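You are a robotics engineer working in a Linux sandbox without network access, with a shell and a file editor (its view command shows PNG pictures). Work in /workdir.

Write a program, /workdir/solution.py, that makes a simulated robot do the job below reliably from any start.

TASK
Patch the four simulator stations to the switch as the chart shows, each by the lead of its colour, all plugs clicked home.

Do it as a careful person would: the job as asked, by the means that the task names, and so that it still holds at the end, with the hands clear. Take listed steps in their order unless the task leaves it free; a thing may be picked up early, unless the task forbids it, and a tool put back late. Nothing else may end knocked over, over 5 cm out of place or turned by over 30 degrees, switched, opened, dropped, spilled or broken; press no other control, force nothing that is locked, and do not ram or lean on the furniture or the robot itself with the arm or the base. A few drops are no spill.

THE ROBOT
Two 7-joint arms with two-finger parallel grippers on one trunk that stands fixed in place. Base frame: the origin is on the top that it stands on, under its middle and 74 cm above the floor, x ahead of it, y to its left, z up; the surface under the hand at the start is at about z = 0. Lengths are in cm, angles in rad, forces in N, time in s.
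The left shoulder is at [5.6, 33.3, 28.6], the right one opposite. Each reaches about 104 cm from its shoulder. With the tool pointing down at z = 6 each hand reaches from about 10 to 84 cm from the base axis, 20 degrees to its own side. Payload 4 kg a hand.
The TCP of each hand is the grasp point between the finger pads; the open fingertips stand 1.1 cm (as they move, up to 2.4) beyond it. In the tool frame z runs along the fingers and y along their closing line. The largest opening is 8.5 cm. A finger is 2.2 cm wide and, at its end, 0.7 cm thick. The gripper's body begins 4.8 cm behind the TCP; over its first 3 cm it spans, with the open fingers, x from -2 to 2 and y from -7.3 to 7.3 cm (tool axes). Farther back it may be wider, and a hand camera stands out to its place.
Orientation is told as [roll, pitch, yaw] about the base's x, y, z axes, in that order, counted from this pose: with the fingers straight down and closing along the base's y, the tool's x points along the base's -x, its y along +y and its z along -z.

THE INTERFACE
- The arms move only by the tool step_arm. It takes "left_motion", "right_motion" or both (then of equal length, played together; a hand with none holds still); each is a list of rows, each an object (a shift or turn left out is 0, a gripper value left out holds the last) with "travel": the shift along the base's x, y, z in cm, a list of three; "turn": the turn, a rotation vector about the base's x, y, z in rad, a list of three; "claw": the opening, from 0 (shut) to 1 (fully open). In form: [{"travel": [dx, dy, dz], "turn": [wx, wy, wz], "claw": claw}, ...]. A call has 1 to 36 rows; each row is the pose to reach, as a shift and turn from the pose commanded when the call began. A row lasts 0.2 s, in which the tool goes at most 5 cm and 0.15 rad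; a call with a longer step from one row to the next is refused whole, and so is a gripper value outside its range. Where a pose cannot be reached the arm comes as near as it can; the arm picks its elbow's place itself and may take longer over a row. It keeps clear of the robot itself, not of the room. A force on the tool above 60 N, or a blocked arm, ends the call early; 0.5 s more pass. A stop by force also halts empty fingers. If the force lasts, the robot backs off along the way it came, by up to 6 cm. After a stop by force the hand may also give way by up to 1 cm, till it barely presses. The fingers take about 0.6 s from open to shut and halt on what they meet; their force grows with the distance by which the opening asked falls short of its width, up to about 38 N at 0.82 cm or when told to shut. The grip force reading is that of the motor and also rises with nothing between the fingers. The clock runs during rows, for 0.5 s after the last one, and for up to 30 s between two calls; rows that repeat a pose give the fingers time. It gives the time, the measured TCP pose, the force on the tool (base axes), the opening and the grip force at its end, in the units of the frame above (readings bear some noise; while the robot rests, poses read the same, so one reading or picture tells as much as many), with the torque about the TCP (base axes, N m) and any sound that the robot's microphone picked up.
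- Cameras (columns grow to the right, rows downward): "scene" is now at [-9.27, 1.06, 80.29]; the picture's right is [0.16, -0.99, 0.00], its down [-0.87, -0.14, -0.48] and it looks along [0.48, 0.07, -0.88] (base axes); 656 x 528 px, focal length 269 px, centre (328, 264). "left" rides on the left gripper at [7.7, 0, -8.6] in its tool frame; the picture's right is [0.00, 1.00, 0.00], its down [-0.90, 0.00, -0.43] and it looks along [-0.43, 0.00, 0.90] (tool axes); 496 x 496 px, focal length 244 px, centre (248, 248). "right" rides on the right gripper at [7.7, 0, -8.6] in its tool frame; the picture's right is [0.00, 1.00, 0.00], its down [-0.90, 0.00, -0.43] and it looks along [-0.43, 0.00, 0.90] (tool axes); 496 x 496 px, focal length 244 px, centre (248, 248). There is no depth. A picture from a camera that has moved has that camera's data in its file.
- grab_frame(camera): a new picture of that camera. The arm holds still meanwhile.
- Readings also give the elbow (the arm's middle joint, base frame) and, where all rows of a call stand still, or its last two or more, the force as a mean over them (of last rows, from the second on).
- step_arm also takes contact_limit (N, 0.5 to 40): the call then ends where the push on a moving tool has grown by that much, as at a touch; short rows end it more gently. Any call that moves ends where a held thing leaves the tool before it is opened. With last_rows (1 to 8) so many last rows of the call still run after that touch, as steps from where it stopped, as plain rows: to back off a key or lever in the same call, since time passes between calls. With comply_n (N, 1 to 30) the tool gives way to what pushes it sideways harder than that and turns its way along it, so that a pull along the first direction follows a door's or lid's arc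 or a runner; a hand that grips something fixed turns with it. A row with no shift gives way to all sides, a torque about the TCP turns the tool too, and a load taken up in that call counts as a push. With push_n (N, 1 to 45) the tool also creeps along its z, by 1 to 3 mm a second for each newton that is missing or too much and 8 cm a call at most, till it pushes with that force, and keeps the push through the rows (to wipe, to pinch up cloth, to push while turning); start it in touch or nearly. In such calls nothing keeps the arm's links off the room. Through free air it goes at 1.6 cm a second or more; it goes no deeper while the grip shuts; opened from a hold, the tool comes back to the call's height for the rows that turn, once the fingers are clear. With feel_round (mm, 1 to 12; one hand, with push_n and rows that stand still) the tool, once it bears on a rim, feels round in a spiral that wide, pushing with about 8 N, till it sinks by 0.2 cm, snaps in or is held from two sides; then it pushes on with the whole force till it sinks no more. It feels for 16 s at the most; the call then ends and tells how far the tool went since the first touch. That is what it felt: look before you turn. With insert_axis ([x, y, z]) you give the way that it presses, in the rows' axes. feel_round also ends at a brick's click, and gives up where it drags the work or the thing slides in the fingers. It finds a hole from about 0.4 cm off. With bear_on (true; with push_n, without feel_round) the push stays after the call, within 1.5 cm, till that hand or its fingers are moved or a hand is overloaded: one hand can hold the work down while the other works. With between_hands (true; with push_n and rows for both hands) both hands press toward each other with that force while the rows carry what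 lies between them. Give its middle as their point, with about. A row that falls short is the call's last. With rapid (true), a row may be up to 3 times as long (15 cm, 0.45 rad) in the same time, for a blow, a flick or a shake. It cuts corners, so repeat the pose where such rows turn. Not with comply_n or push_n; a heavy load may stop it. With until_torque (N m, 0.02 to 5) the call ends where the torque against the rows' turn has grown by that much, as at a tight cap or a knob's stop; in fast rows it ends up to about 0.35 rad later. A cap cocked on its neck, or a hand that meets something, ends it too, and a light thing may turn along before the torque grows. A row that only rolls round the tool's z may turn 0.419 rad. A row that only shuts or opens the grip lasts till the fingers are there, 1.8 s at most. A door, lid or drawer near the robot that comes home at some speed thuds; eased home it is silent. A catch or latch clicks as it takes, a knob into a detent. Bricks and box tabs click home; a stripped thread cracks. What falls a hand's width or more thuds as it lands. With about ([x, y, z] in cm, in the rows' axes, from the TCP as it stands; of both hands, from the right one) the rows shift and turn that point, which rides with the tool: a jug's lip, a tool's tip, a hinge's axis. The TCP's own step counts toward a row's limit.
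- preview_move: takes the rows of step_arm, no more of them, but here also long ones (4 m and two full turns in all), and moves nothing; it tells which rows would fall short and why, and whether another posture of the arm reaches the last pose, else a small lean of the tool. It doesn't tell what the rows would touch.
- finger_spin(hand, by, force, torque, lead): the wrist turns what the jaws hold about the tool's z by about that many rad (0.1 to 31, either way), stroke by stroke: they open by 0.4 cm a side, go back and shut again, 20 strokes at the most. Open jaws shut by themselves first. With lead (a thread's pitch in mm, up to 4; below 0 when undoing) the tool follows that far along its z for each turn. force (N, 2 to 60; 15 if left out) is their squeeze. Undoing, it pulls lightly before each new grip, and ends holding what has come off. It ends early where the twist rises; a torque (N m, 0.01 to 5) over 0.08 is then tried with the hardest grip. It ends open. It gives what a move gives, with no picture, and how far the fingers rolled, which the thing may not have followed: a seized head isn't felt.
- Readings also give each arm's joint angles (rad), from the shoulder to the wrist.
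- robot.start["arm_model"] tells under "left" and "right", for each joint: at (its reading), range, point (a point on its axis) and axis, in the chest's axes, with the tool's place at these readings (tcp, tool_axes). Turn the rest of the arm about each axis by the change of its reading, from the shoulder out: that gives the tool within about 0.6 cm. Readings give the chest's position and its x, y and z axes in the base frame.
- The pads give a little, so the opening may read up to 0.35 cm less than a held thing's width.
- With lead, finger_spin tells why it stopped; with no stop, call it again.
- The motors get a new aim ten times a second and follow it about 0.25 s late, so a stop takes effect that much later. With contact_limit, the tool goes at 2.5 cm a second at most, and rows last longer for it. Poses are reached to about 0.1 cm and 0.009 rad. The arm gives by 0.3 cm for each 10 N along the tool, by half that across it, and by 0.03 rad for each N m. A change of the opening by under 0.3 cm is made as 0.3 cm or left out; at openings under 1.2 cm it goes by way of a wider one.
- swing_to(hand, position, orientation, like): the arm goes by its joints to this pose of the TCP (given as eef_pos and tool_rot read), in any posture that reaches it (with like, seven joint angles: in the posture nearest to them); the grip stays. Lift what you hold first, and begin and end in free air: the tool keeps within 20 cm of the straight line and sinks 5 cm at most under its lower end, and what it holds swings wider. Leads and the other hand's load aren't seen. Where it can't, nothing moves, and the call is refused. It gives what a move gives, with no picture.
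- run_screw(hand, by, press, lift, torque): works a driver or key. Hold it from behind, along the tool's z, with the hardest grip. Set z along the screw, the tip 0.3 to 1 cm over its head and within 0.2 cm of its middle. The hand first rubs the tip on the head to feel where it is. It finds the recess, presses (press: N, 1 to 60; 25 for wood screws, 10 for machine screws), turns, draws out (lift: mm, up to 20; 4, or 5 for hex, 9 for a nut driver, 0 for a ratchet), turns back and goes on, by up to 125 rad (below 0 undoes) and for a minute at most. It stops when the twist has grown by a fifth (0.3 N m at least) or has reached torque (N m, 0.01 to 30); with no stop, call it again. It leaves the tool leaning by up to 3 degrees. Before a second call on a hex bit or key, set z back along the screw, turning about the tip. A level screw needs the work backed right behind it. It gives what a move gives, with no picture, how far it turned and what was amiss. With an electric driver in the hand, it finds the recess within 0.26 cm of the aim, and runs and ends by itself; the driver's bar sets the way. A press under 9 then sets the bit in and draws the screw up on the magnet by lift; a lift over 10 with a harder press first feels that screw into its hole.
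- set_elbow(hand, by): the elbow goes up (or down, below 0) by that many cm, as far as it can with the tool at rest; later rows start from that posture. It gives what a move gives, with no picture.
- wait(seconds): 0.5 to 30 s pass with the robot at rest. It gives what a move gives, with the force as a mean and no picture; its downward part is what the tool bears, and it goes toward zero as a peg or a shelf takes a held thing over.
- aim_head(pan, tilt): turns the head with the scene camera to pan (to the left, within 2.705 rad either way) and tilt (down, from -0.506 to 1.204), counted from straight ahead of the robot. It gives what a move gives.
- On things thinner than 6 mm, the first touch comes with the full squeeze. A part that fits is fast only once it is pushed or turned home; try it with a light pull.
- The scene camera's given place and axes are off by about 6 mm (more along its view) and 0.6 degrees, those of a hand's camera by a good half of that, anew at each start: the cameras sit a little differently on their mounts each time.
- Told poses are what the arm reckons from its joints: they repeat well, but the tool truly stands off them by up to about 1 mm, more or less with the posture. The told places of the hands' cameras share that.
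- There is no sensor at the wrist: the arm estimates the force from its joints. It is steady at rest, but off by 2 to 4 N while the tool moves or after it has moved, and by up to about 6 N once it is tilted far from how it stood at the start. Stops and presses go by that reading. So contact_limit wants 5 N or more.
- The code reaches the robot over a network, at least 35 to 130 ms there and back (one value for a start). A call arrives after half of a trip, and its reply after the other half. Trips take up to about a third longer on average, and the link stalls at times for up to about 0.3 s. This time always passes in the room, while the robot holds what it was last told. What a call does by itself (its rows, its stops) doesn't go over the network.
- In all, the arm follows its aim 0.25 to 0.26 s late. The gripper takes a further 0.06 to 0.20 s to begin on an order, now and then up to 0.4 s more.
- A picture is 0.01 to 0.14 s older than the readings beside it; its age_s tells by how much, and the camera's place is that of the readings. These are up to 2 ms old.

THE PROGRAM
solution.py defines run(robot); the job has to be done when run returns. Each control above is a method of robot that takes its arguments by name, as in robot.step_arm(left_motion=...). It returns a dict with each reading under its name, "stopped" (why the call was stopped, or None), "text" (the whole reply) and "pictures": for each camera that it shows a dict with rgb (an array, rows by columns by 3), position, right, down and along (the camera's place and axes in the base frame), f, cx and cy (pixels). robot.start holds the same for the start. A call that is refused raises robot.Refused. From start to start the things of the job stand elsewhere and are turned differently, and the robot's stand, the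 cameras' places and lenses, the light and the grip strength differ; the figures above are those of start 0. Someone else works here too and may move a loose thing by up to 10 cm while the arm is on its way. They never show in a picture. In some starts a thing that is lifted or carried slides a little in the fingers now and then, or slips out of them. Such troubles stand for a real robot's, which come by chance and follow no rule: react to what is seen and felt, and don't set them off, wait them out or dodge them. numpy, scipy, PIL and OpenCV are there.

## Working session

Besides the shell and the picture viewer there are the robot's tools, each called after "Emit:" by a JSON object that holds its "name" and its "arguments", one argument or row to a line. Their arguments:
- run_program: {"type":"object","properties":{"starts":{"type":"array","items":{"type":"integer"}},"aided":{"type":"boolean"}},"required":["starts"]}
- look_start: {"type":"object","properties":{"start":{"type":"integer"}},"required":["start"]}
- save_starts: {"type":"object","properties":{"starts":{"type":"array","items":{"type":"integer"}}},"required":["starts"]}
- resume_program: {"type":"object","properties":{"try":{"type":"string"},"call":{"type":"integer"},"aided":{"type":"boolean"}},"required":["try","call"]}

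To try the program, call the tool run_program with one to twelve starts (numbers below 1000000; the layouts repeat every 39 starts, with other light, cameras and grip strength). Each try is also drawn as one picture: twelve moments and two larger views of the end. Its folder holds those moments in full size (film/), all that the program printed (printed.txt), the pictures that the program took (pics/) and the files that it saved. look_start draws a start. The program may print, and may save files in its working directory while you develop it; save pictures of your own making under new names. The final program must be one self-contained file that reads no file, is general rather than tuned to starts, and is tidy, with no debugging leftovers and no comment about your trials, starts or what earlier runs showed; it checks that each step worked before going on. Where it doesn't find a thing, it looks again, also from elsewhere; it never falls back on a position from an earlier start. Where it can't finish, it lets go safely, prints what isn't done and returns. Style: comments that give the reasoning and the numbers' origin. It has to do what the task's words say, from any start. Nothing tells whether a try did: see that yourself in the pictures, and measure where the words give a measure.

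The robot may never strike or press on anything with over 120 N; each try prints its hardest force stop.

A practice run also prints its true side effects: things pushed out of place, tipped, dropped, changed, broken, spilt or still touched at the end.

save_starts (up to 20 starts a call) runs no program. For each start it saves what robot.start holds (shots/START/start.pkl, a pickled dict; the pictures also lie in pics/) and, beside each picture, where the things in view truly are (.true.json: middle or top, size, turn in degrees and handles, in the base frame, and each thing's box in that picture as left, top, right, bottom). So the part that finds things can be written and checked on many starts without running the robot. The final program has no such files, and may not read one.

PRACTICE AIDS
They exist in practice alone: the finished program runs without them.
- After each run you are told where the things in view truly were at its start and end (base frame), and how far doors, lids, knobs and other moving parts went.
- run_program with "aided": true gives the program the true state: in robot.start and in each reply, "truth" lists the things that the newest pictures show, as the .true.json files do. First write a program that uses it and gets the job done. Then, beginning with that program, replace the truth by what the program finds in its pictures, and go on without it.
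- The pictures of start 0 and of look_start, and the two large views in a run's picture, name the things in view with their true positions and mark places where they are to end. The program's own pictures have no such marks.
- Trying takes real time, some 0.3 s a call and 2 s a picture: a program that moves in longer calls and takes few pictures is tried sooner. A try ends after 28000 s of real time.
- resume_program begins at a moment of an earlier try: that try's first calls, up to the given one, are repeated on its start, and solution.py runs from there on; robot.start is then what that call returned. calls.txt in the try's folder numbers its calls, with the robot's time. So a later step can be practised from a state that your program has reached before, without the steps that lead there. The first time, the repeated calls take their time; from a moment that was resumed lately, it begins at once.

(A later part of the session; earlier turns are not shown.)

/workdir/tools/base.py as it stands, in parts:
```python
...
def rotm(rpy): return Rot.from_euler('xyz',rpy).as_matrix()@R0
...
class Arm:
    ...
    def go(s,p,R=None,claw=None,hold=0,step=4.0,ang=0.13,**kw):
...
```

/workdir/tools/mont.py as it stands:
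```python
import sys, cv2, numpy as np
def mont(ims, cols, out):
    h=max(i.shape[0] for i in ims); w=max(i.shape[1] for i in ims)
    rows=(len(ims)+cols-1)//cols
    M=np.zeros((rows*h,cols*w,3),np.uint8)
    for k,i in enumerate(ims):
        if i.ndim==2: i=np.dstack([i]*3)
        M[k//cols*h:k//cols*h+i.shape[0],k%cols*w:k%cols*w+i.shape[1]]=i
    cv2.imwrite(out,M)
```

View /workdir/v/a.png

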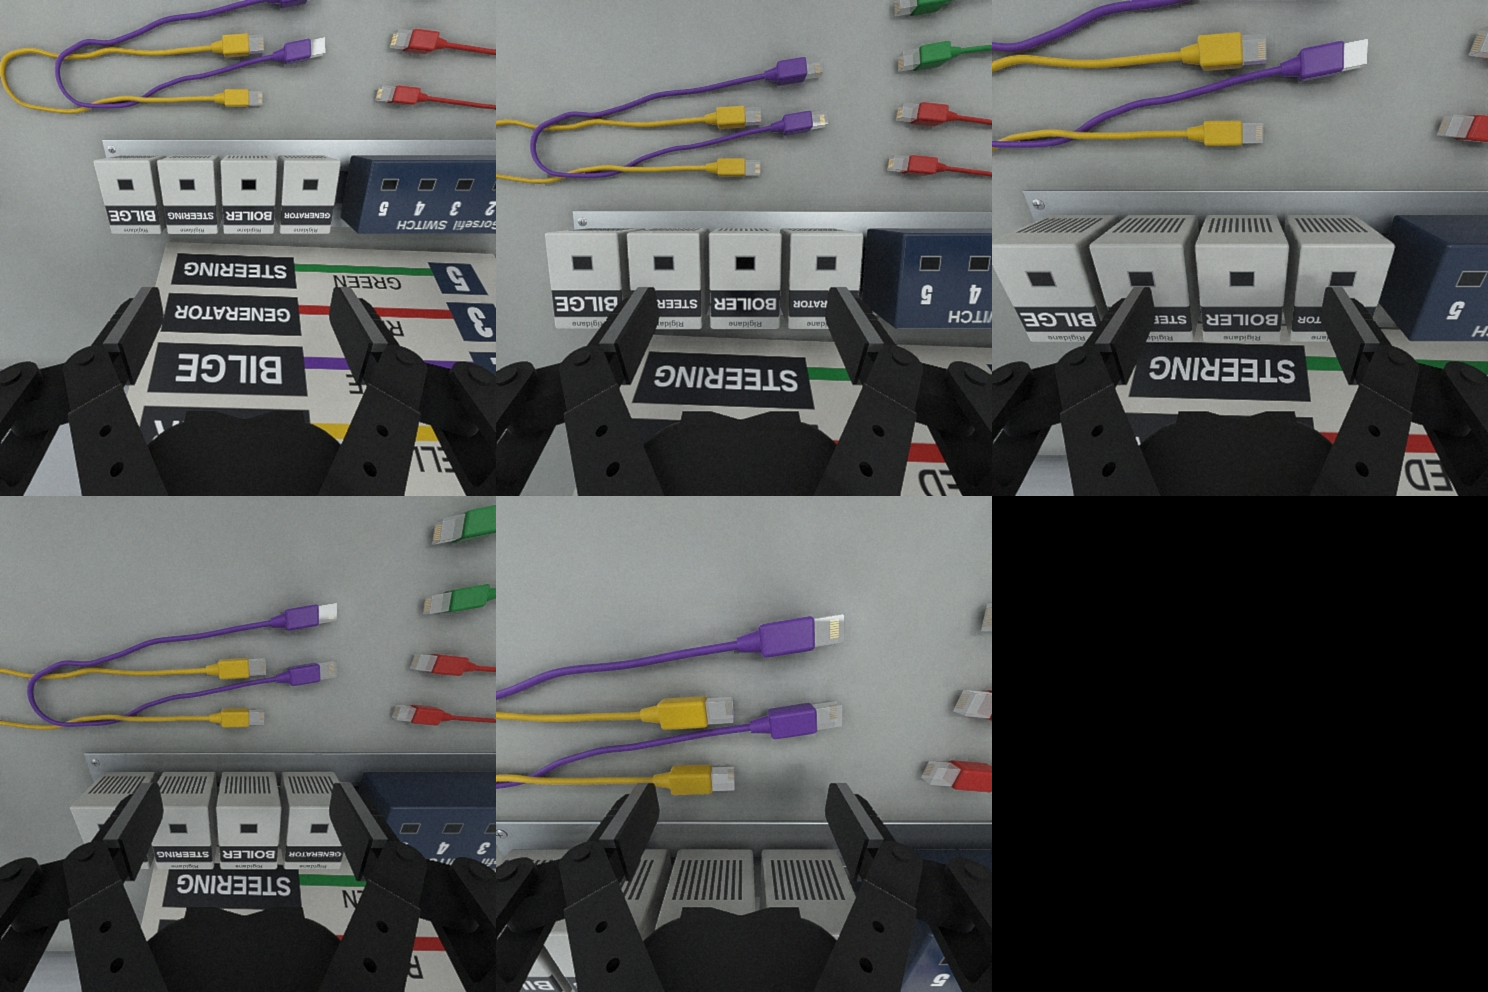

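View /workdir/v/b.png

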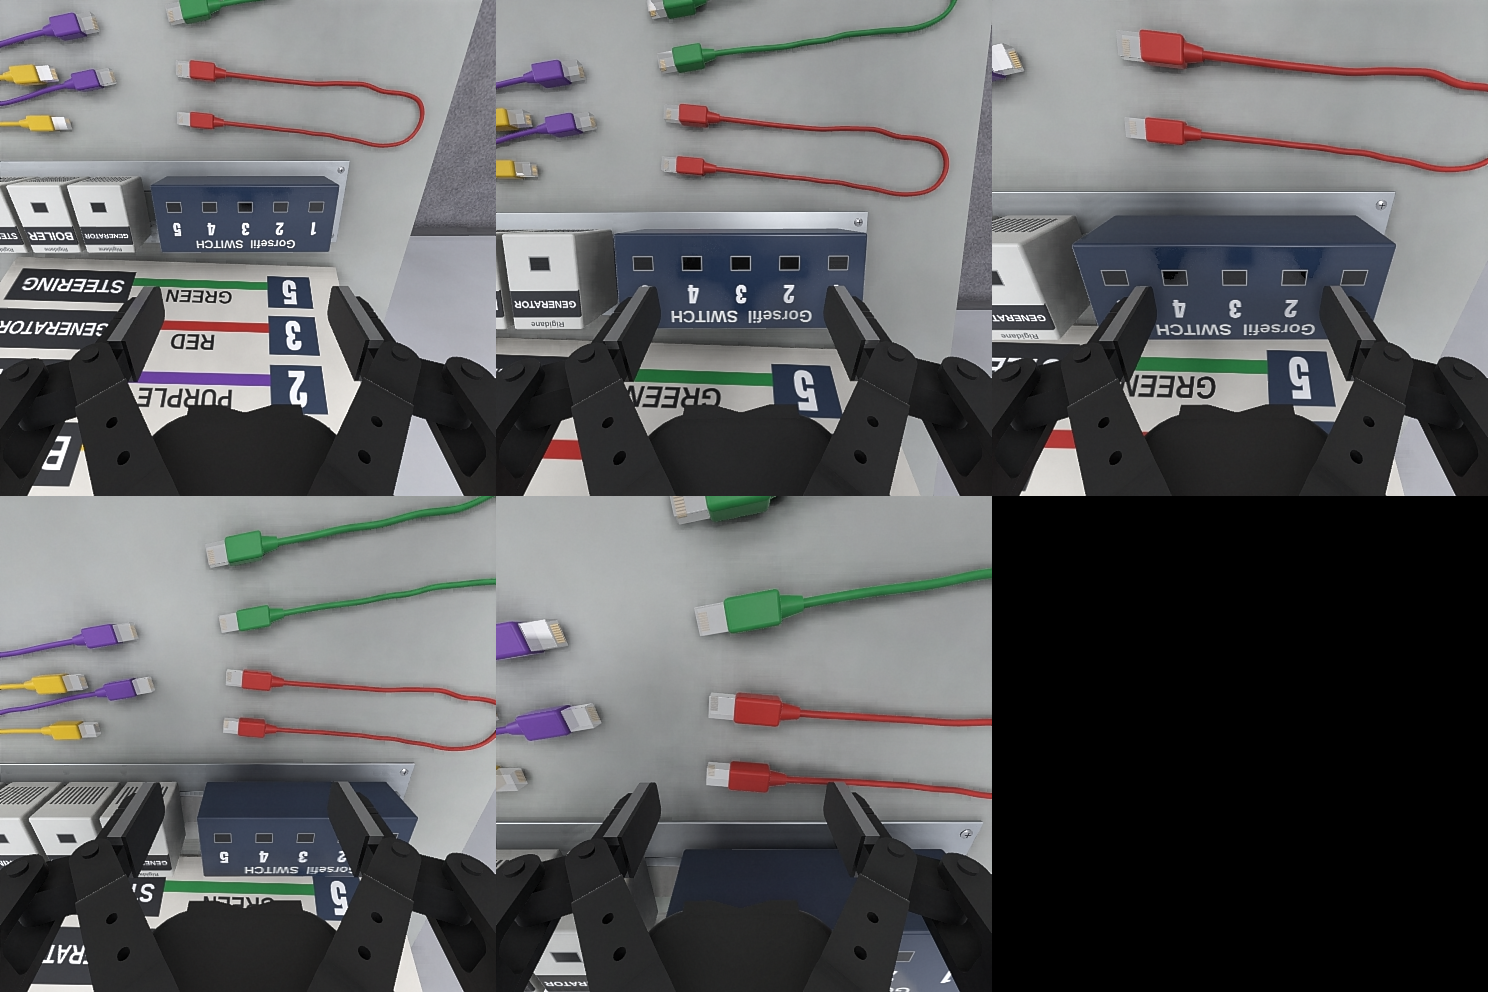

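```bash
cd /workdir; python3 -c "
import sys,glob; sys.path.insert(0,'tools')
from mont import *
d='runs/003_start0/pics/'
def z(f,x,y,w,h,k): return cv2.resize(cv2.imread(d+f)[y:y+h,x:x+w],None,fx=k,fy=k,interpolation=cv2.INTER_CUBIC)
mont([z('024_left.png',180,75,150,100,5),z('024_left.png',190,180,150,120,5),z('024_left.png',0,100,150,150,5),z('011_right.png',220,100,150,150,5)],2,'v/a.png')
mont([z('019_left.png',100,240,150,70,5),z('019_left.png',220,240,150,70,5),z('017_left.png',130,230,150,70,5),z('006_right.png',130,240,150,70,5),z('019_left.png',110,10,150,70,5),z('006_right.png',200,20,200,70,3.7)],2,'v/b.png')
"
```

```text
(no output)
```

View /workdir/v/a.png

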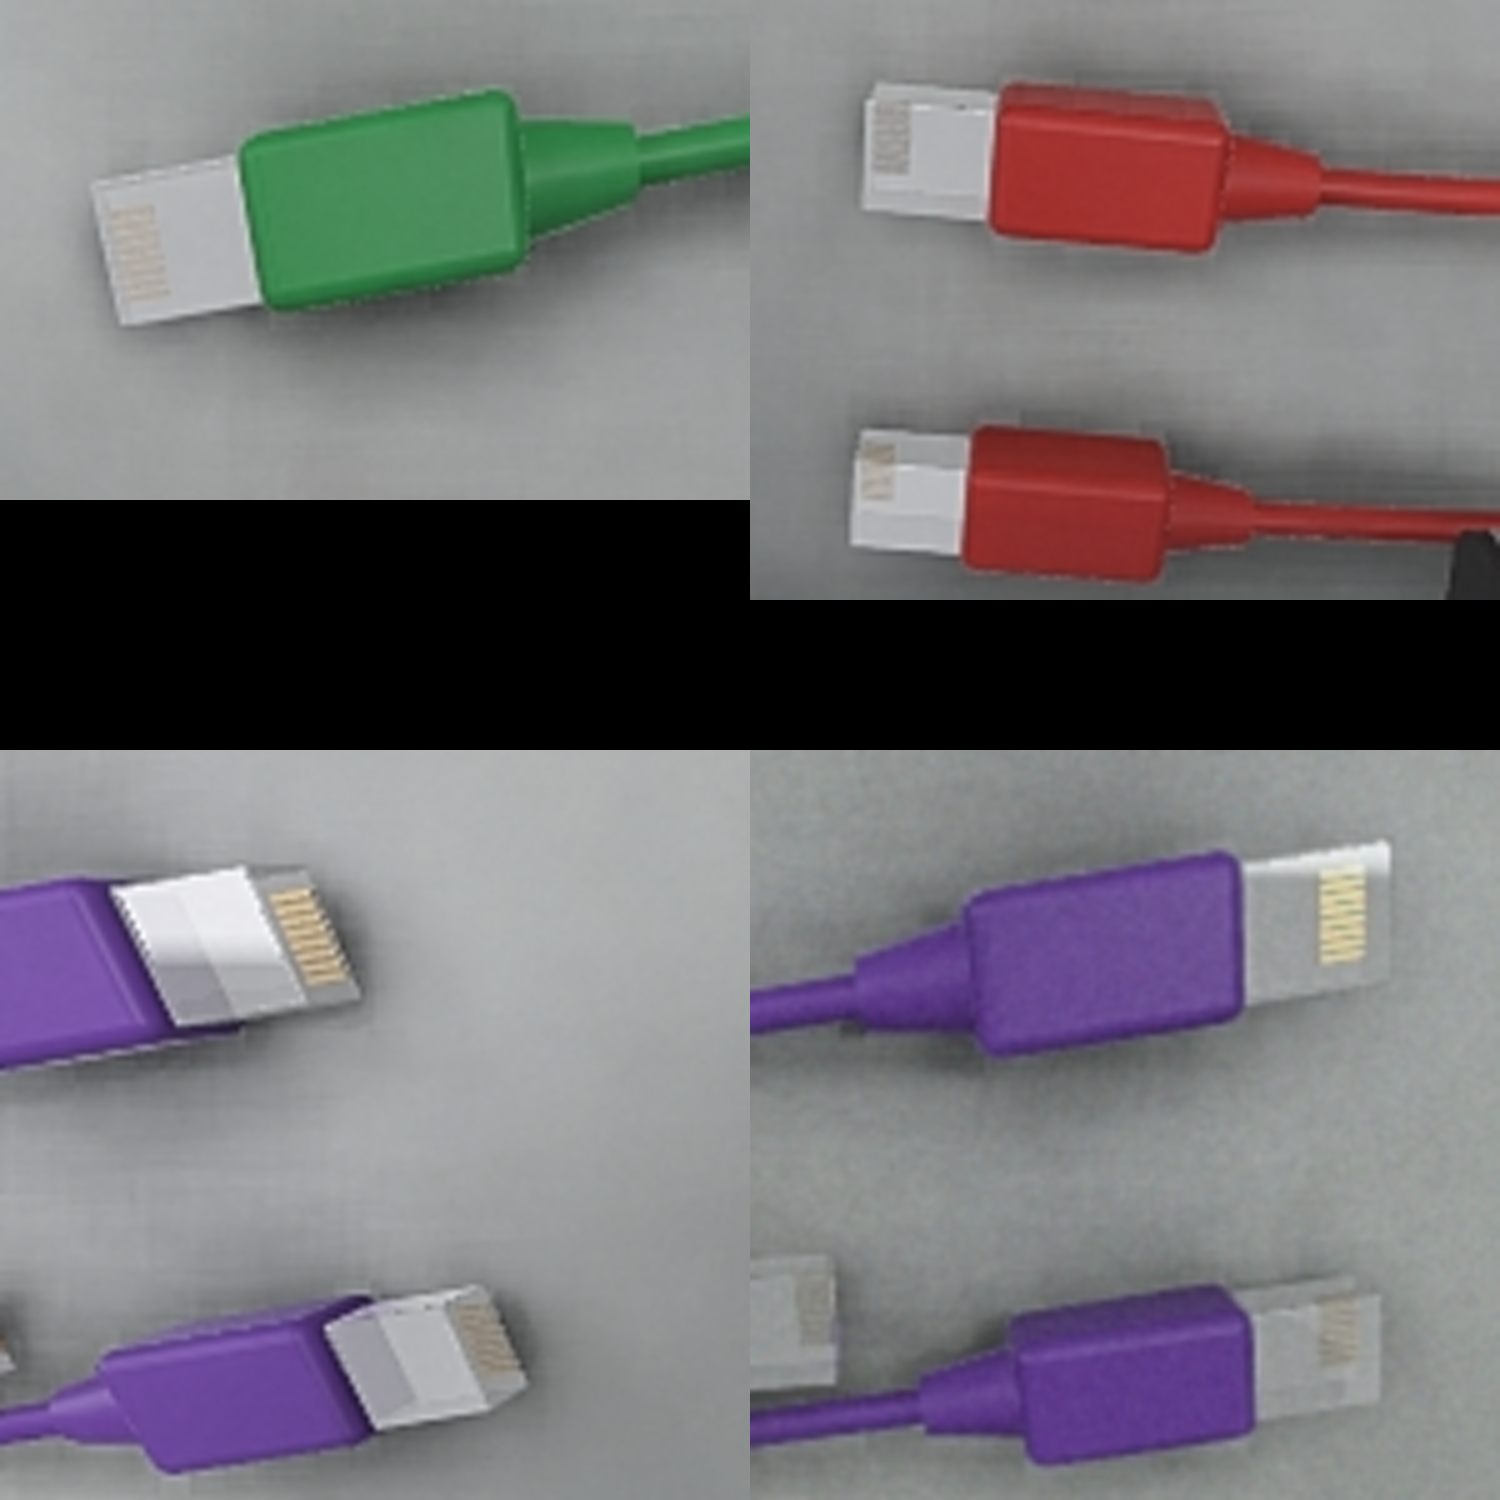

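View /workdir/v/b.png

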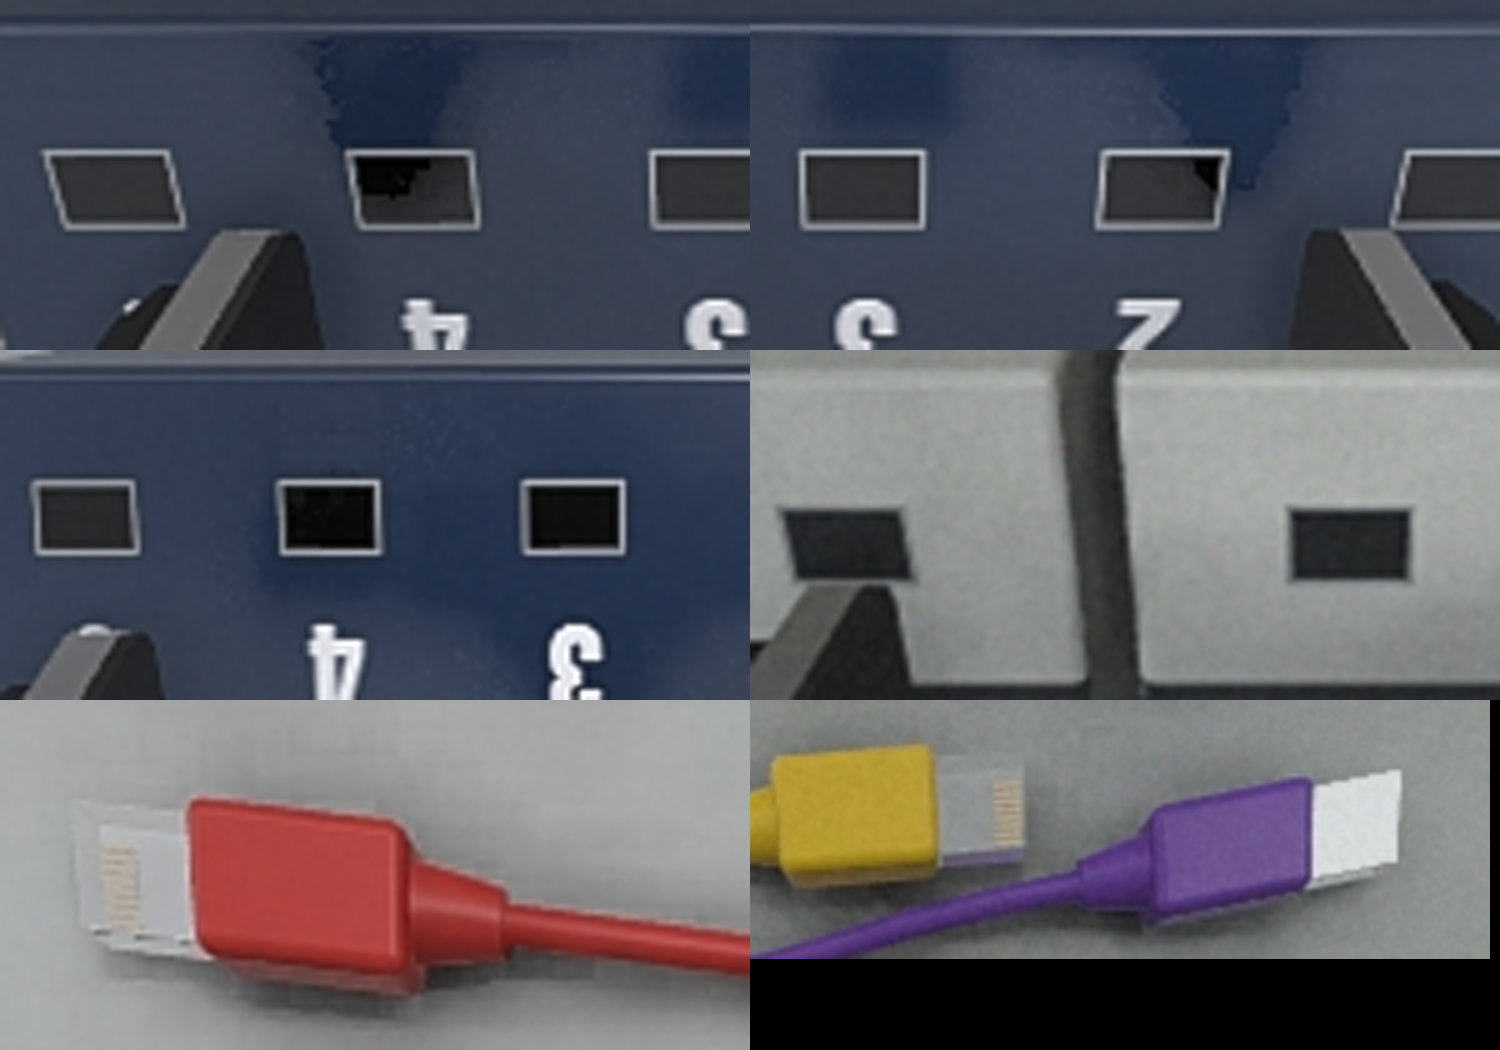

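```bash
cd /workdir; cat > tools/geo.py <<'E'
import numpy as np, cv2, json, glob
def load(f):
    p=json.load(open(f[:-4]+'.json')); p={k:(np.array(v) if isinstance(v,list) else v) for k,v in p.items()}
    p['rgb']=cv2.imread(f)[:,:,::-1].copy(); return p
def ray(p,u,v):
    d=p['along']+p['right']*(u-p['cx'])/p['f']+p['down']*(v-p['cy'])/p['f']; return d/np.linalg.norm(d)
def proj(p,X):
    d=np.asarray(X,float)-p['position']; z=d@p['along']
    return np.stack([p['cx']+p['f']*(d@p['right'])/z,p['cy']+p['f']*(d@p['down'])/z],-1)
def tri(obs):
    A=np.zeros((3,3));b=np.zeros(3)
    for p,u,v in obs:
        d=ray(p,u,v);M=np.eye(3)-np.outer(d,d);A+=M;b+=M@p['position']
    X=np.linalg.solve(A,b); return X,[np.round(proj(p,X)-[u,v],1) for p,u,v in obs]
def onz(p,u,v,z):
    d=ray(p,u,v); return p['position']+d*(z-p['position'][2])/d[2]
def ortho(p,z,x0,x1,y0,y1,k):
    # rows: x from far (x1) to near, columns: y from left (y1) to right
    xs=x1-(np.arange(int((x1-x0)*k))+.5)/k; ys=y1-(np.arange(int((y1-y0)*k))+.5)/k
    X=np.stack(list(np.meshgrid(xs,ys,indexing='ij'))+[np.full((len(xs),len(ys)),z)],-1)
    uv=proj(p,X).astype(np.float32)-.5
    return cv2.remap(p['rgb'],uv[...,0],uv[...,1],cv2.INTER_CUBIC)
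E
python3 -c "
import sys; sys.path.insert(0,'tools')
from geo import *; from mont import *
d='runs/003_start0/pics/'
P={k:load(d+k+'.png') for k in ['002_right','004_right','006_right','009_right','015_left','017_left','019_left','021_left','011_right','024_left']}
a,b,c,e=[P[k] for k in ['002_right','004_right','006_right','009_right']]
for o in [[(a,125.5,184.5),(b,582-496,263),(c,1038-992,279)],[(a,187,184.5),(b,663.5-496,263),(c,1141-992,279),(e,178,829-496)],[(a,248.5,184.5),(b,745-496,263),(c,1242-992,279),(e,248,829-496)],[(a,310,184.5),(b,826-496,263),(c,1343-992,279),(e,319,829-496)],[(a,390,184.5),(b,930-496,263),(c,1472-992,279),(e,410,829-496)]]:
    print(tri(o))
a,b,c,e=[P[k] for k in ['015_left','017_left','019_left','021_left']]
for o in [[(a,173.5,207),(b,643-496,263),(c,1115-992,278),(e,223,838-496)],[(a,209.5,207),(b,692-496,263),(c,1175-992,278),(e,264,838-496)],[(a,245,207),(b,741-496,263),(c,1235-992,278),(e,306,838-496)],[(a,281,207),(b,789-496,263),(c,1294-992,278)],[(a,316.5,207),(b,838-496,263),(c,1354-992,278)]]:
    print(tri(o))
"

```

```text
(array([ 41.63127194, -13.16771517,   6.24974476]), [array([-0.4, -0.7]), array([-0.5,  0.3]), array([1.4, 0.4])])
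(array([41.67434379, -7.61408832,  6.14177614]), [array([ 0.1, -0.5]), array([0.2, 0.6]), array([-0.,  0.]), array([-0.2, -0. ])])
(array([41.67577701, -2.03847975,  6.14099485]), [array([ 0.1, -0.5]), array([-0.1,  0.7]), array([-0.7,  0. ]), array([ 0.4, -0. ])])
(array([41.66510061,  3.53955554,  6.16526838]), [array([ 0.3, -0.7]), array([0.2, 0.6]), array([-1. ,  0.1]), array([0.1, 0.1])])
(array([41.67940941, 10.73406648,  6.14200947]), [array([-0.2, -0.6]), array([0.7, 0.8]), array([-0.6,  0.1]), array([ 0.2, -0. ])])
(array([41.70029659, 10.86360051,  5.9759352 ]), [array([ 0.7, -0.7]), array([-0.3,  1.4]), array([-0.9, -0.7]), array([-0.1,  0.3])])
(array([41.71040099, 14.23749018,  5.95034814]), [array([ 0.3, -0.7]), array([-0.3,  1.4]), array([-0.8, -0.7]), array([0.4, 0.2])])
(array([41.69385935, 17.62633856,  5.97908872]), [array([ 0.5, -0.8]), array([-0.3,  1.2]), array([-0.7, -0.5]), array([0.1, 0.3])])
(array([41.65148666, 20.95132965,  6.11304795]), [array([-0.2, -0.9]), array([0.3, 1. ]), array([0. , 0.3])])
(array([41.66590227, 24.31284939,  6.07066226]), [array([-0.2, -0.9]), array([0.2, 1. ]), array([0.1, 0.2])])
```

```bash
cd /workdir; python3 -c "
import sys; sys.path.insert(0,'tools')
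from geo import *; from mont import *
d='runs/003_start0/pics/'
p=load(d+'024_left.png')
a=ortho(p,1.3,23.5,27.5,9.5,17.5,100)[:,:,::-1].copy()
b=ortho(p,1.05,23.5,27.5,9.5,17.5,100)[:,:,::-1].copy()
for im in (a,b):
  for i in range(0,800,50): cv2.line(im,(i,0),(i,12 if i%100 else 25),(0,0,255),1)
  for i in range(0,400,50): cv2.line(im,(0,i),(12 if i%100 else 25,i),(0,0,255),1)
p=load(d+'015_left.png'); c=ortho(p,6.0,37,47,-1,29,26.6)[:,:,::-1].copy()
p=load(d+'002_right.png'); e=ortho(p,6.1,37,47,-17,13,26.6)[:,:,::-1].copy()
mont([a,b,c,e],2,'v/a.png')
ims=[]
for s in [0,13,17,31,28,38]:
    p=load(f'shots/{s}/pics/000_scene.png'); im=ortho(p,0,-15,75,-50,70,5)[:,:,::-1].copy()
    for i in range(0,600,50): cv2.line(im,(i,0),(i,450),(0,0,255) if i==350 else (90,90,90),1)
    for i in range(25,450,50): cv2.line(im,(0,i),(600,i),(0,0,255) if i==375 else (90,90,90),1)
    ims.append(im); print(s,p['position'])
mont(ims,3,'v/b.png')
"

```

```text
0 [-9.27  1.06 80.29]
13 [-9.94 -0.17 79.64]
17 [-10.08   1.43  79.67]
31 [-11.33   4.12  79.78]
28 [-10.33   1.46  79.5 ]
38 [-9.82  0.28 79.75]
```

View /workdir/v/a.png

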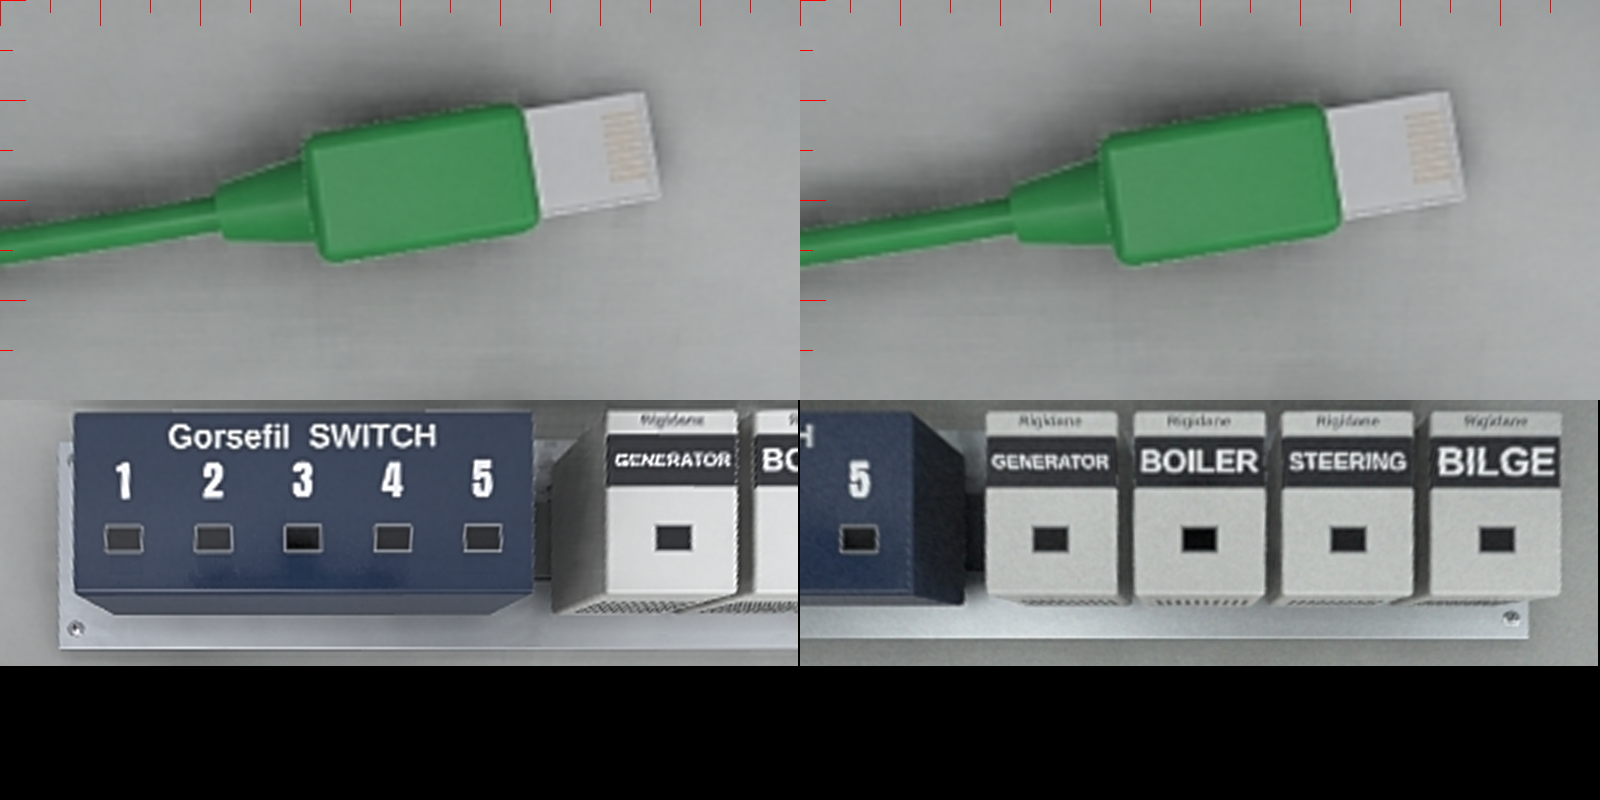

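View /workdir/v/b.png

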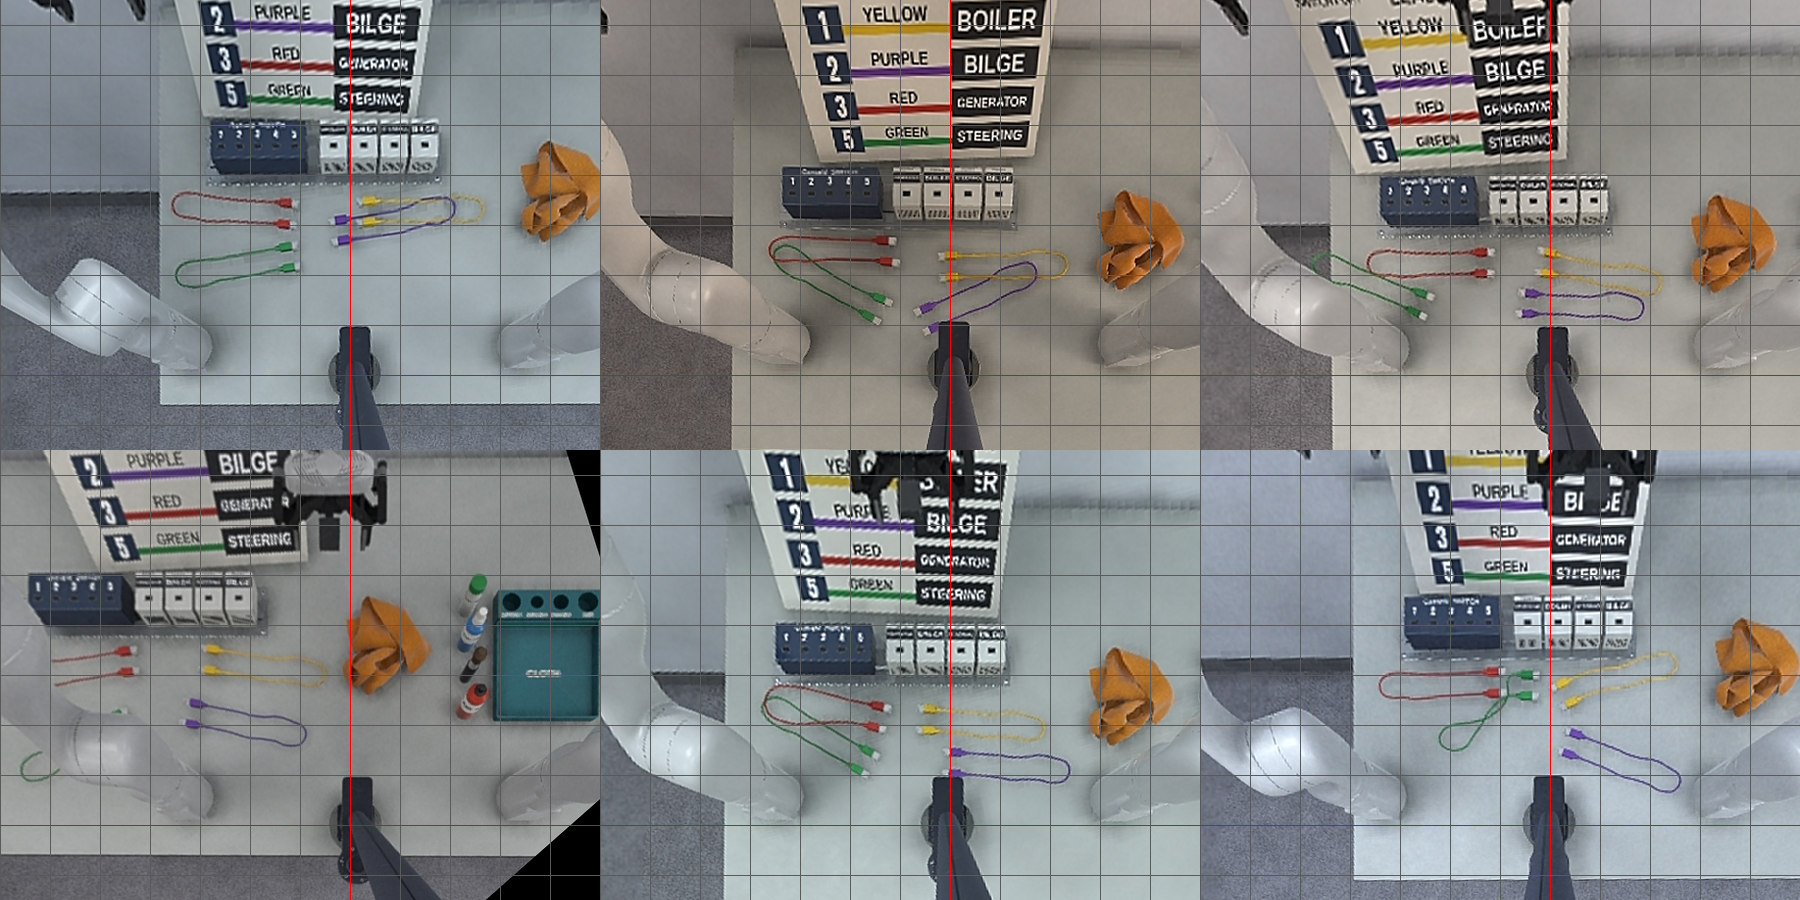

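```bash
cd /workdir; cat > tools/kin.py <<'E'
import numpy as np
from scipy.spatial.transform import Rotation as Rot
def axrot(a,t):
    K=np.array([[0,-a[2],a[1]],[a[2],0,-a[0]],[-a[1],a[0],0]]); return np.eye(3)+np.sin(t)*K+(1-np.cos(t))*K@K
class Kin:
    def __init__(s,start,side):
        m=start['arm_model'][side]; c=np.array(start['chest position'])
        s.q0=np.array(m['at']); s.rng=np.array(m['range']); s.pt=np.array(m['point'])+c
        s.ax=np.array(m['axis']); s.ax/=np.linalg.norm(s.ax,axis=1)[:,None]
        s.tcp=np.array(m['tcp'])+c; s.R=np.array(m['tool_axes']).T
    def fk(s,q):
        R=np.eye(3); t=np.zeros(3); P=[];A=[]
        for i in range(7):
            p=R@s.pt[i]+t; a=R@s.ax[i]; P.append(p);A.append(a)
            M=axrot(a,q[i]-s.q0[i]); R=M@R; t=M@(t-p)+p
        return R@s.tcp+t,R@s.R,np.array(P),np.array(A)
    def ik(s,p,R,q,it=60):
        q=np.array(q,float)
        for _ in range(it):
            x,M,P,A=s.fk(q)
            e=np.r_[(p-x)/30,Rot.from_matrix(R@M.T).as_rotvec()]
            if np.linalg.norm(e)<1e-3: return q
            J=np.vstack([np.cross(A,x-P).T/30,A.T])
            dq=J.T@np.linalg.solve(J@J.T+1e-3*np.eye(6),e)
            dq*=min(1,.4/np.abs(dq).max()); q=np.clip(q+dq,s.rng[:,0]+.03,s.rng[:,1]-.03)
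        return None
E
python3 -c "
import sys,pickle; sys.path.insert(0,'tools')
from kin import *
np.set_printoptions(precision=2,suppress=True)
st=pickle.load(open('shots/0/start.pkl','rb'))
for side in ['left','right']:
    k=Kin(st,side); x,R,P,A=k.fk(np.zeros(7)); print(x,R,P,A,sep='\n')
k=Kin(st,'left'); print(k.fk([0.019, 0.773, -0.864, 2.168, 1.0, 0.679, 1.543])[:2])
for s in range(0,39,3):
    st=pickle.load(open(f'shots/{s}/start.pkl','rb')); print(s,st['left_eef_pos'],st['left_joint angles'],st['right_eef_pos'],st['right_joint angles'],st['head pan, tilt'])
"

```

```text
[  6.02  32.88 133.05]
[[-1.  0. -0.]
 [-0. -1.  0.]
 [-0.  0.  1.]]
[[  6.01  33.01  15.75]
 [  6.01  33.54  28.58]
 [  6.    34.19  49.62]
 [  6.    33.55  70.66]
 [  6.01  32.91  91.51]
 [  6.01  32.9  102.1 ]
 [  6.01  32.88 118.84]]
[[ 0.  0. -1.]
 [-0.  1.  0.]
 [-0. -0.  1.]
 [-0.  1. -0.]
 [-0.  0.  1.]
 [-0.  1. -0.]
 [-0.  0.  1.]]
[  6.01 -32.84 133.04]
[[-1.  0.  0.]
 [-0. -1.  0.]
 [ 0.  0.  1.]]
[[  6.01 -32.99  15.75]
 [  6.01 -33.53  28.58]
 [  6.01 -34.17  49.62]
 [  6.01 -33.53  70.66]
 [  6.01 -32.89  91.5 ]
 [  6.01 -32.87 102.09]
 [  6.01 -32.85 118.83]]
[[ 0.  0.  1.]
 [ 0.  1.  0.]
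 [ 0. -0. -1.]
 [-0.  1. -0.]
 [-0. -0. -1.]
 [-0.  1. -0.]
 [-0. -0. -1.]]
(array([33.92, 13.03,  3.99]), array([[-1.,  0., -0.],
       [ 0.,  1., -0.],
       [ 0., -0., -1.]]))
0 [43.62, 32.44, 29.46] [-0.909, 0.539, -1.429, 1.67, 0.541, 1.412, 2.55] [45.56, -6.22, 36.52] [0.436, 0.415, -0.262, 1.161, 0.105, 1.578, 2.464] [0.155, 1.066]
3 [50.34, 31.24, 26.15] [-0.599, 0.559, -1.03, 1.538, 0.489, 1.321, 2.655] [45.29, -7.92, 30.26] [0.335, 0.412, -0.353, 1.381, 0.141, 1.374, 2.454] [0.117, 1.201]
6 [50.87, 44.16, 31.59] [0.375, 0.487, 1.018, 1.393, -0.412, 1.485, -2.519] [44.31, -12.15, 26.47] [0.058, 0.415, -0.639, 1.564, 0.257, 1.248, 2.405] [0.344, 1.009]
9 [41.55, 35.05, 28.66] [-1.037, 0.681, -1.663, 1.745, 0.681, 1.492, 2.426] [37.31, -4.31, 30.51] [0.614, 0.295, -0.171, 1.52, 0.052, 1.33, 2.353] [0.298, 1.182]
12 [47.33, 26.68, 27.88] [-0.173, 0.325, -0.438, 1.595, 0.143, 1.253, 2.852] [44.9, -9.89, 30.34] [0.159, 0.41, -0.569, 1.421, 0.22, 1.374, 2.41] [0.171, 1.201]
15 [41.8, 34.83, 33.7] [2.107, -0.817, 1.194, 1.663, 0.766, 1.775, 2.272] [37.29, -4.79, 30.21] [0.616, 0.29, -0.154, 1.536, 0.045, 1.321, 2.363] [0.267, 1.201]
18 [45.32, 29.97, 29.62] [-0.745, 0.475, -1.232, 1.614, 0.456, 1.379, 2.602] [37.36, -4.59, 36.08] [0.724, 0.264, -0.01, 1.377, 0.002, 1.503, 2.407] [0.387, 1.201]
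21 [47.94, 31.87, 32.2] [-0.764, 0.607, -1.384, 1.468, 0.595, 1.548, 2.546] [36.84, -7.73, 35.75] [0.469, 0.218, -0.276, 1.457, 0.059, 1.473, 2.398] [0.353, 1.121]
24 [51.93, 35.13, 27.22] [0.644, 0.565, 1.147, 1.513, -0.518, 1.398, -2.608] [44.11, -12.88, 34.61] [0.089, 0.339, -0.571, 1.379, 0.18, 1.477, 2.491] [0.351, 0.951]
27 [39.81, 23.07, 34.18] [-0.028, 0.115, -0.351, 1.632, 0.04, 1.398, 2.812] [45.36, -7.62, 34.51] [0.384, 0.394, -0.293, 1.258, 0.112, 1.503, 2.477] [0.07, 1.114]
30 [46.61, 27.93, 30.4] [-0.635, 0.476, -1.159, 1.548, 0.44, 1.405, 2.585] [36.73, -8.01, 35.61] [0.48, 0.213, -0.257, 1.466, 0.054, 1.47, 2.407] [0.122, 1.201]
33 [46.93, 38.6, 27.16] [0.723, 0.52, 1.328, 1.667, -0.515, 1.367, -2.457] [45.15, -8.66, 31.78] [0.328, 0.389, -0.342, 1.361, 0.129, 1.412, 2.475] [0.129, 1.096]
36 [47.25, 40.95, 29.3] [0.379, 0.335, 0.792, 1.587, -0.246, 1.323, -2.695] [37.61, -1.01, 30.02] [0.74, 0.351, -0.07, 1.45, 0.024, 1.342, 2.332] [0.431, 1.201]
```

```bash
cd /workdir; python3 -c "
import sys; sys.path.insert(0,'tools')
from geo import *; from mont import *
d='runs/003_start0/pics/'
P={k:load(d+k+'.png') for k in ['000_left','000_right','002_right','015_left','017_left','026_scene']}
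a,b,c,e=[P[k] for k in ['000_left','000_right','002_right','015_left']]
sift=cv2.SIFT_create()
def m(p,q):
    k1,d1=sift.detectAndCompute(cv2.resize(p['rgb'],None,fx=2,fy=2),None);k2,d2=sift.detectAndCompute(cv2.resize(q['rgb'],None,fx=2,fy=2),None)
    out=[]
    for x,y in cv2.BFMatcher().knnMatch(d1,d2,k=2):
        if x.distance<.7*y.distance:
            X,r=tri([(p,*(np.array(k1[x.queryIdx].pt)/2)),(q,*(np.array(k2[x.trainIdx].pt)/2))])
            if np.abs(r).max()<2 and 49<X[0]<75 and -15<X[1]<30: out.append(X)
    return out
X=np.array(m(b,c)+m(a,e)+m(b,e)+m(a,b)); print(len(X))
for _ in range(5):
    A=np.c_[np.ones(len(X)),X[:,1]-8.4,X[:,2]]; w=np.linalg.lstsq(A,X[:,0],rcond=None)[0]; r=A@w-X[:,0]; X=X[abs(r)<2*r.std()]
print(w,r.std(),X[:,2].min(),X[:,2].max())
"

```

```text
133
[5.05068370e+01 4.14291965e-02 5.85941454e-01] 0.247003378970237 0.06999760051362716 17.785705820169888
```

View /workdir/runs/003_start0/film.png

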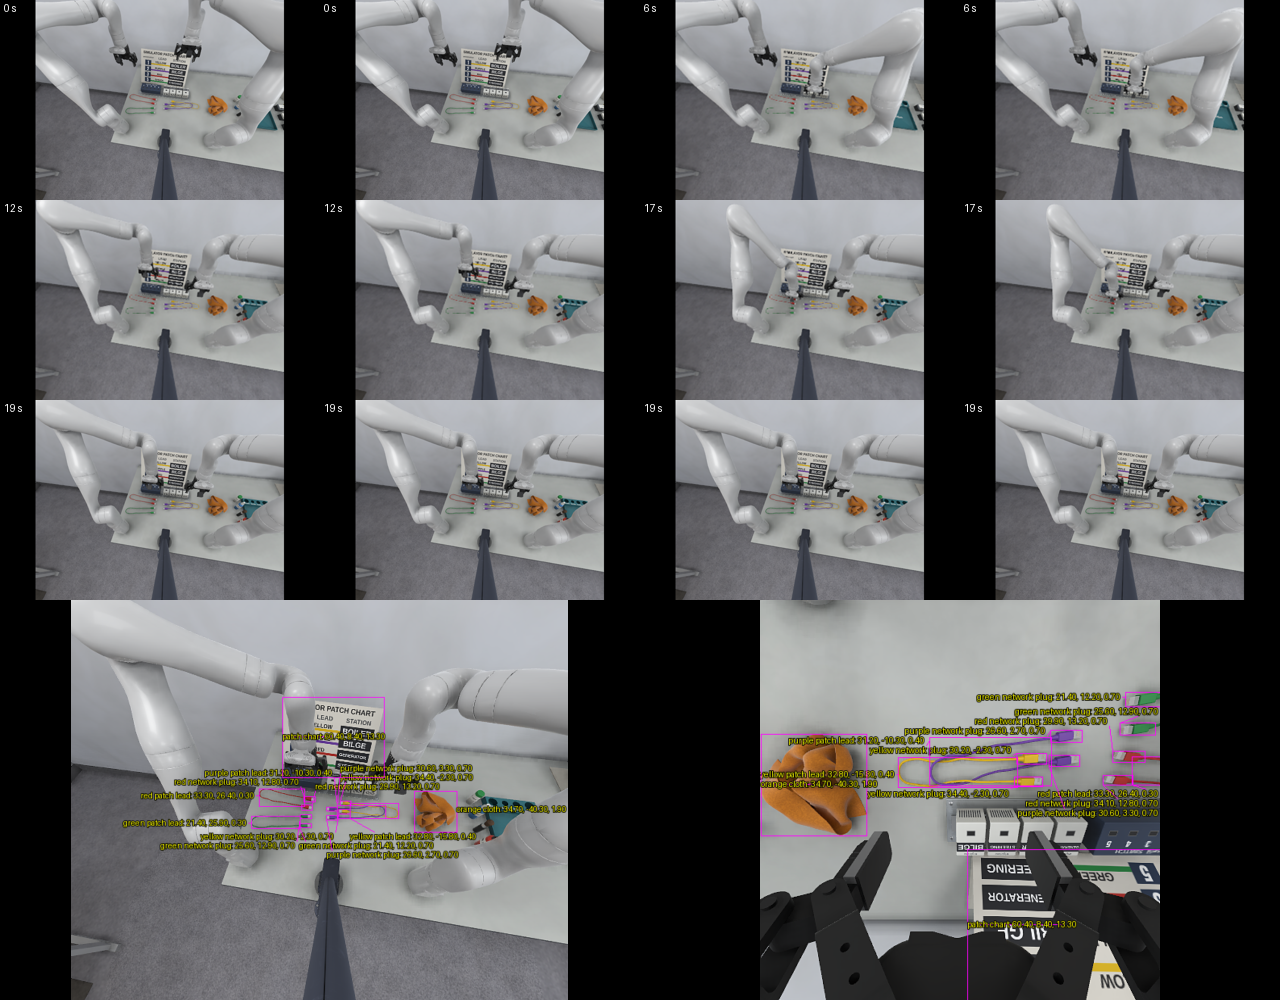

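```bash
cd /workdir; cat >> tools/base.py <<'E'
def tool(d,u,a):
    z=d*np.cos(a)-u*np.sin(a); x=d*np.sin(a)+u*np.cos(a); return np.c_[x,np.cross(z,x),z]
def look(pos,target,up=(0,0,1)):
    # tool pose whose camera is at pos and looks at target, camera on the 'up' side
    al=np.array(target,float)-pos; al/=np.linalg.norm(al)
    upv=np.array(up,float); upv-=al*(upv@al); upv/=np.linalg.norm(upv)
    z=0.902*al+0.432*upv; x=-0.432*al+0.902*upv; z/=np.linalg.norm(z); x/=np.linalg.norm(x)
    R=np.c_[x,np.cross(z,x),z]; return np.array(pos,float)-R@[7.7,0,-8.6],R
Z=np.array([0,0,1.])
E
cat tools/base.py > solution.py; cat >> solution.py <<'E'
def run(robot):
    L=Arm(robot,'left'); R=Arm(robot,'right')
    def snap(*cs):
        for c in cs: o=robot.grab_frame(camera=c)
        return o
    a=np.radians(30); yaw=np.radians(175+90); d=np.array([np.cos(yaw),np.sin(yaw),0])
    front=np.array([34.1,12.8,0.65])+0.4*d
    Rg=tool(d,Z,a)
    low=front-1.35*d-0.45*Z
    tcp=low-2.4*Rg[:,2]+1.1*Rg[:,0]
    inhand=Rg.T@(front-tcp); print('tcp',tcp,'inhand',inhand)
    R.go([38,-20,30]); 
    R.go(*look(np.array([28,-12,16.]),[36,20,5]))
    L.go([36,25,22],rotm([0,0,1.5]),claw=0.33)
    L.go(tcp+4*Z,Rg); snap('left','right')
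    L.go(tcp,Rg,step=1.5,contact_limit=10); snap('left')
    L.go(tcp,Rg,claw=0,hold=2); snap('left','right')
    L.go(tcp+10*Z,Rg); snap('left','scene')
    Ri=tool(-Z,np.array([-1.,0,0]),a)
    port=np.array([41.68,3.6,6.0])
    R.go(*look(np.array([36,-24,14.]),[40,3,9]))
    t=port-Ri@inhand
    L.go(t+8*Z,Ri); snap('left','right','scene')
    L.go(t+2*Z,Ri,step=1.5); snap('left','right')
    o=L.go(t+1.6*Z,Ri); 
    o=robot.step_arm(left_motion=[dict(travel=[0,0,0])]*5,push_n=20,feel_round=4,insert_axis=[0,0,-1]); print(o['text'],o['stopped'])
    snap('left','right')
E
```

```text
(no output)
```

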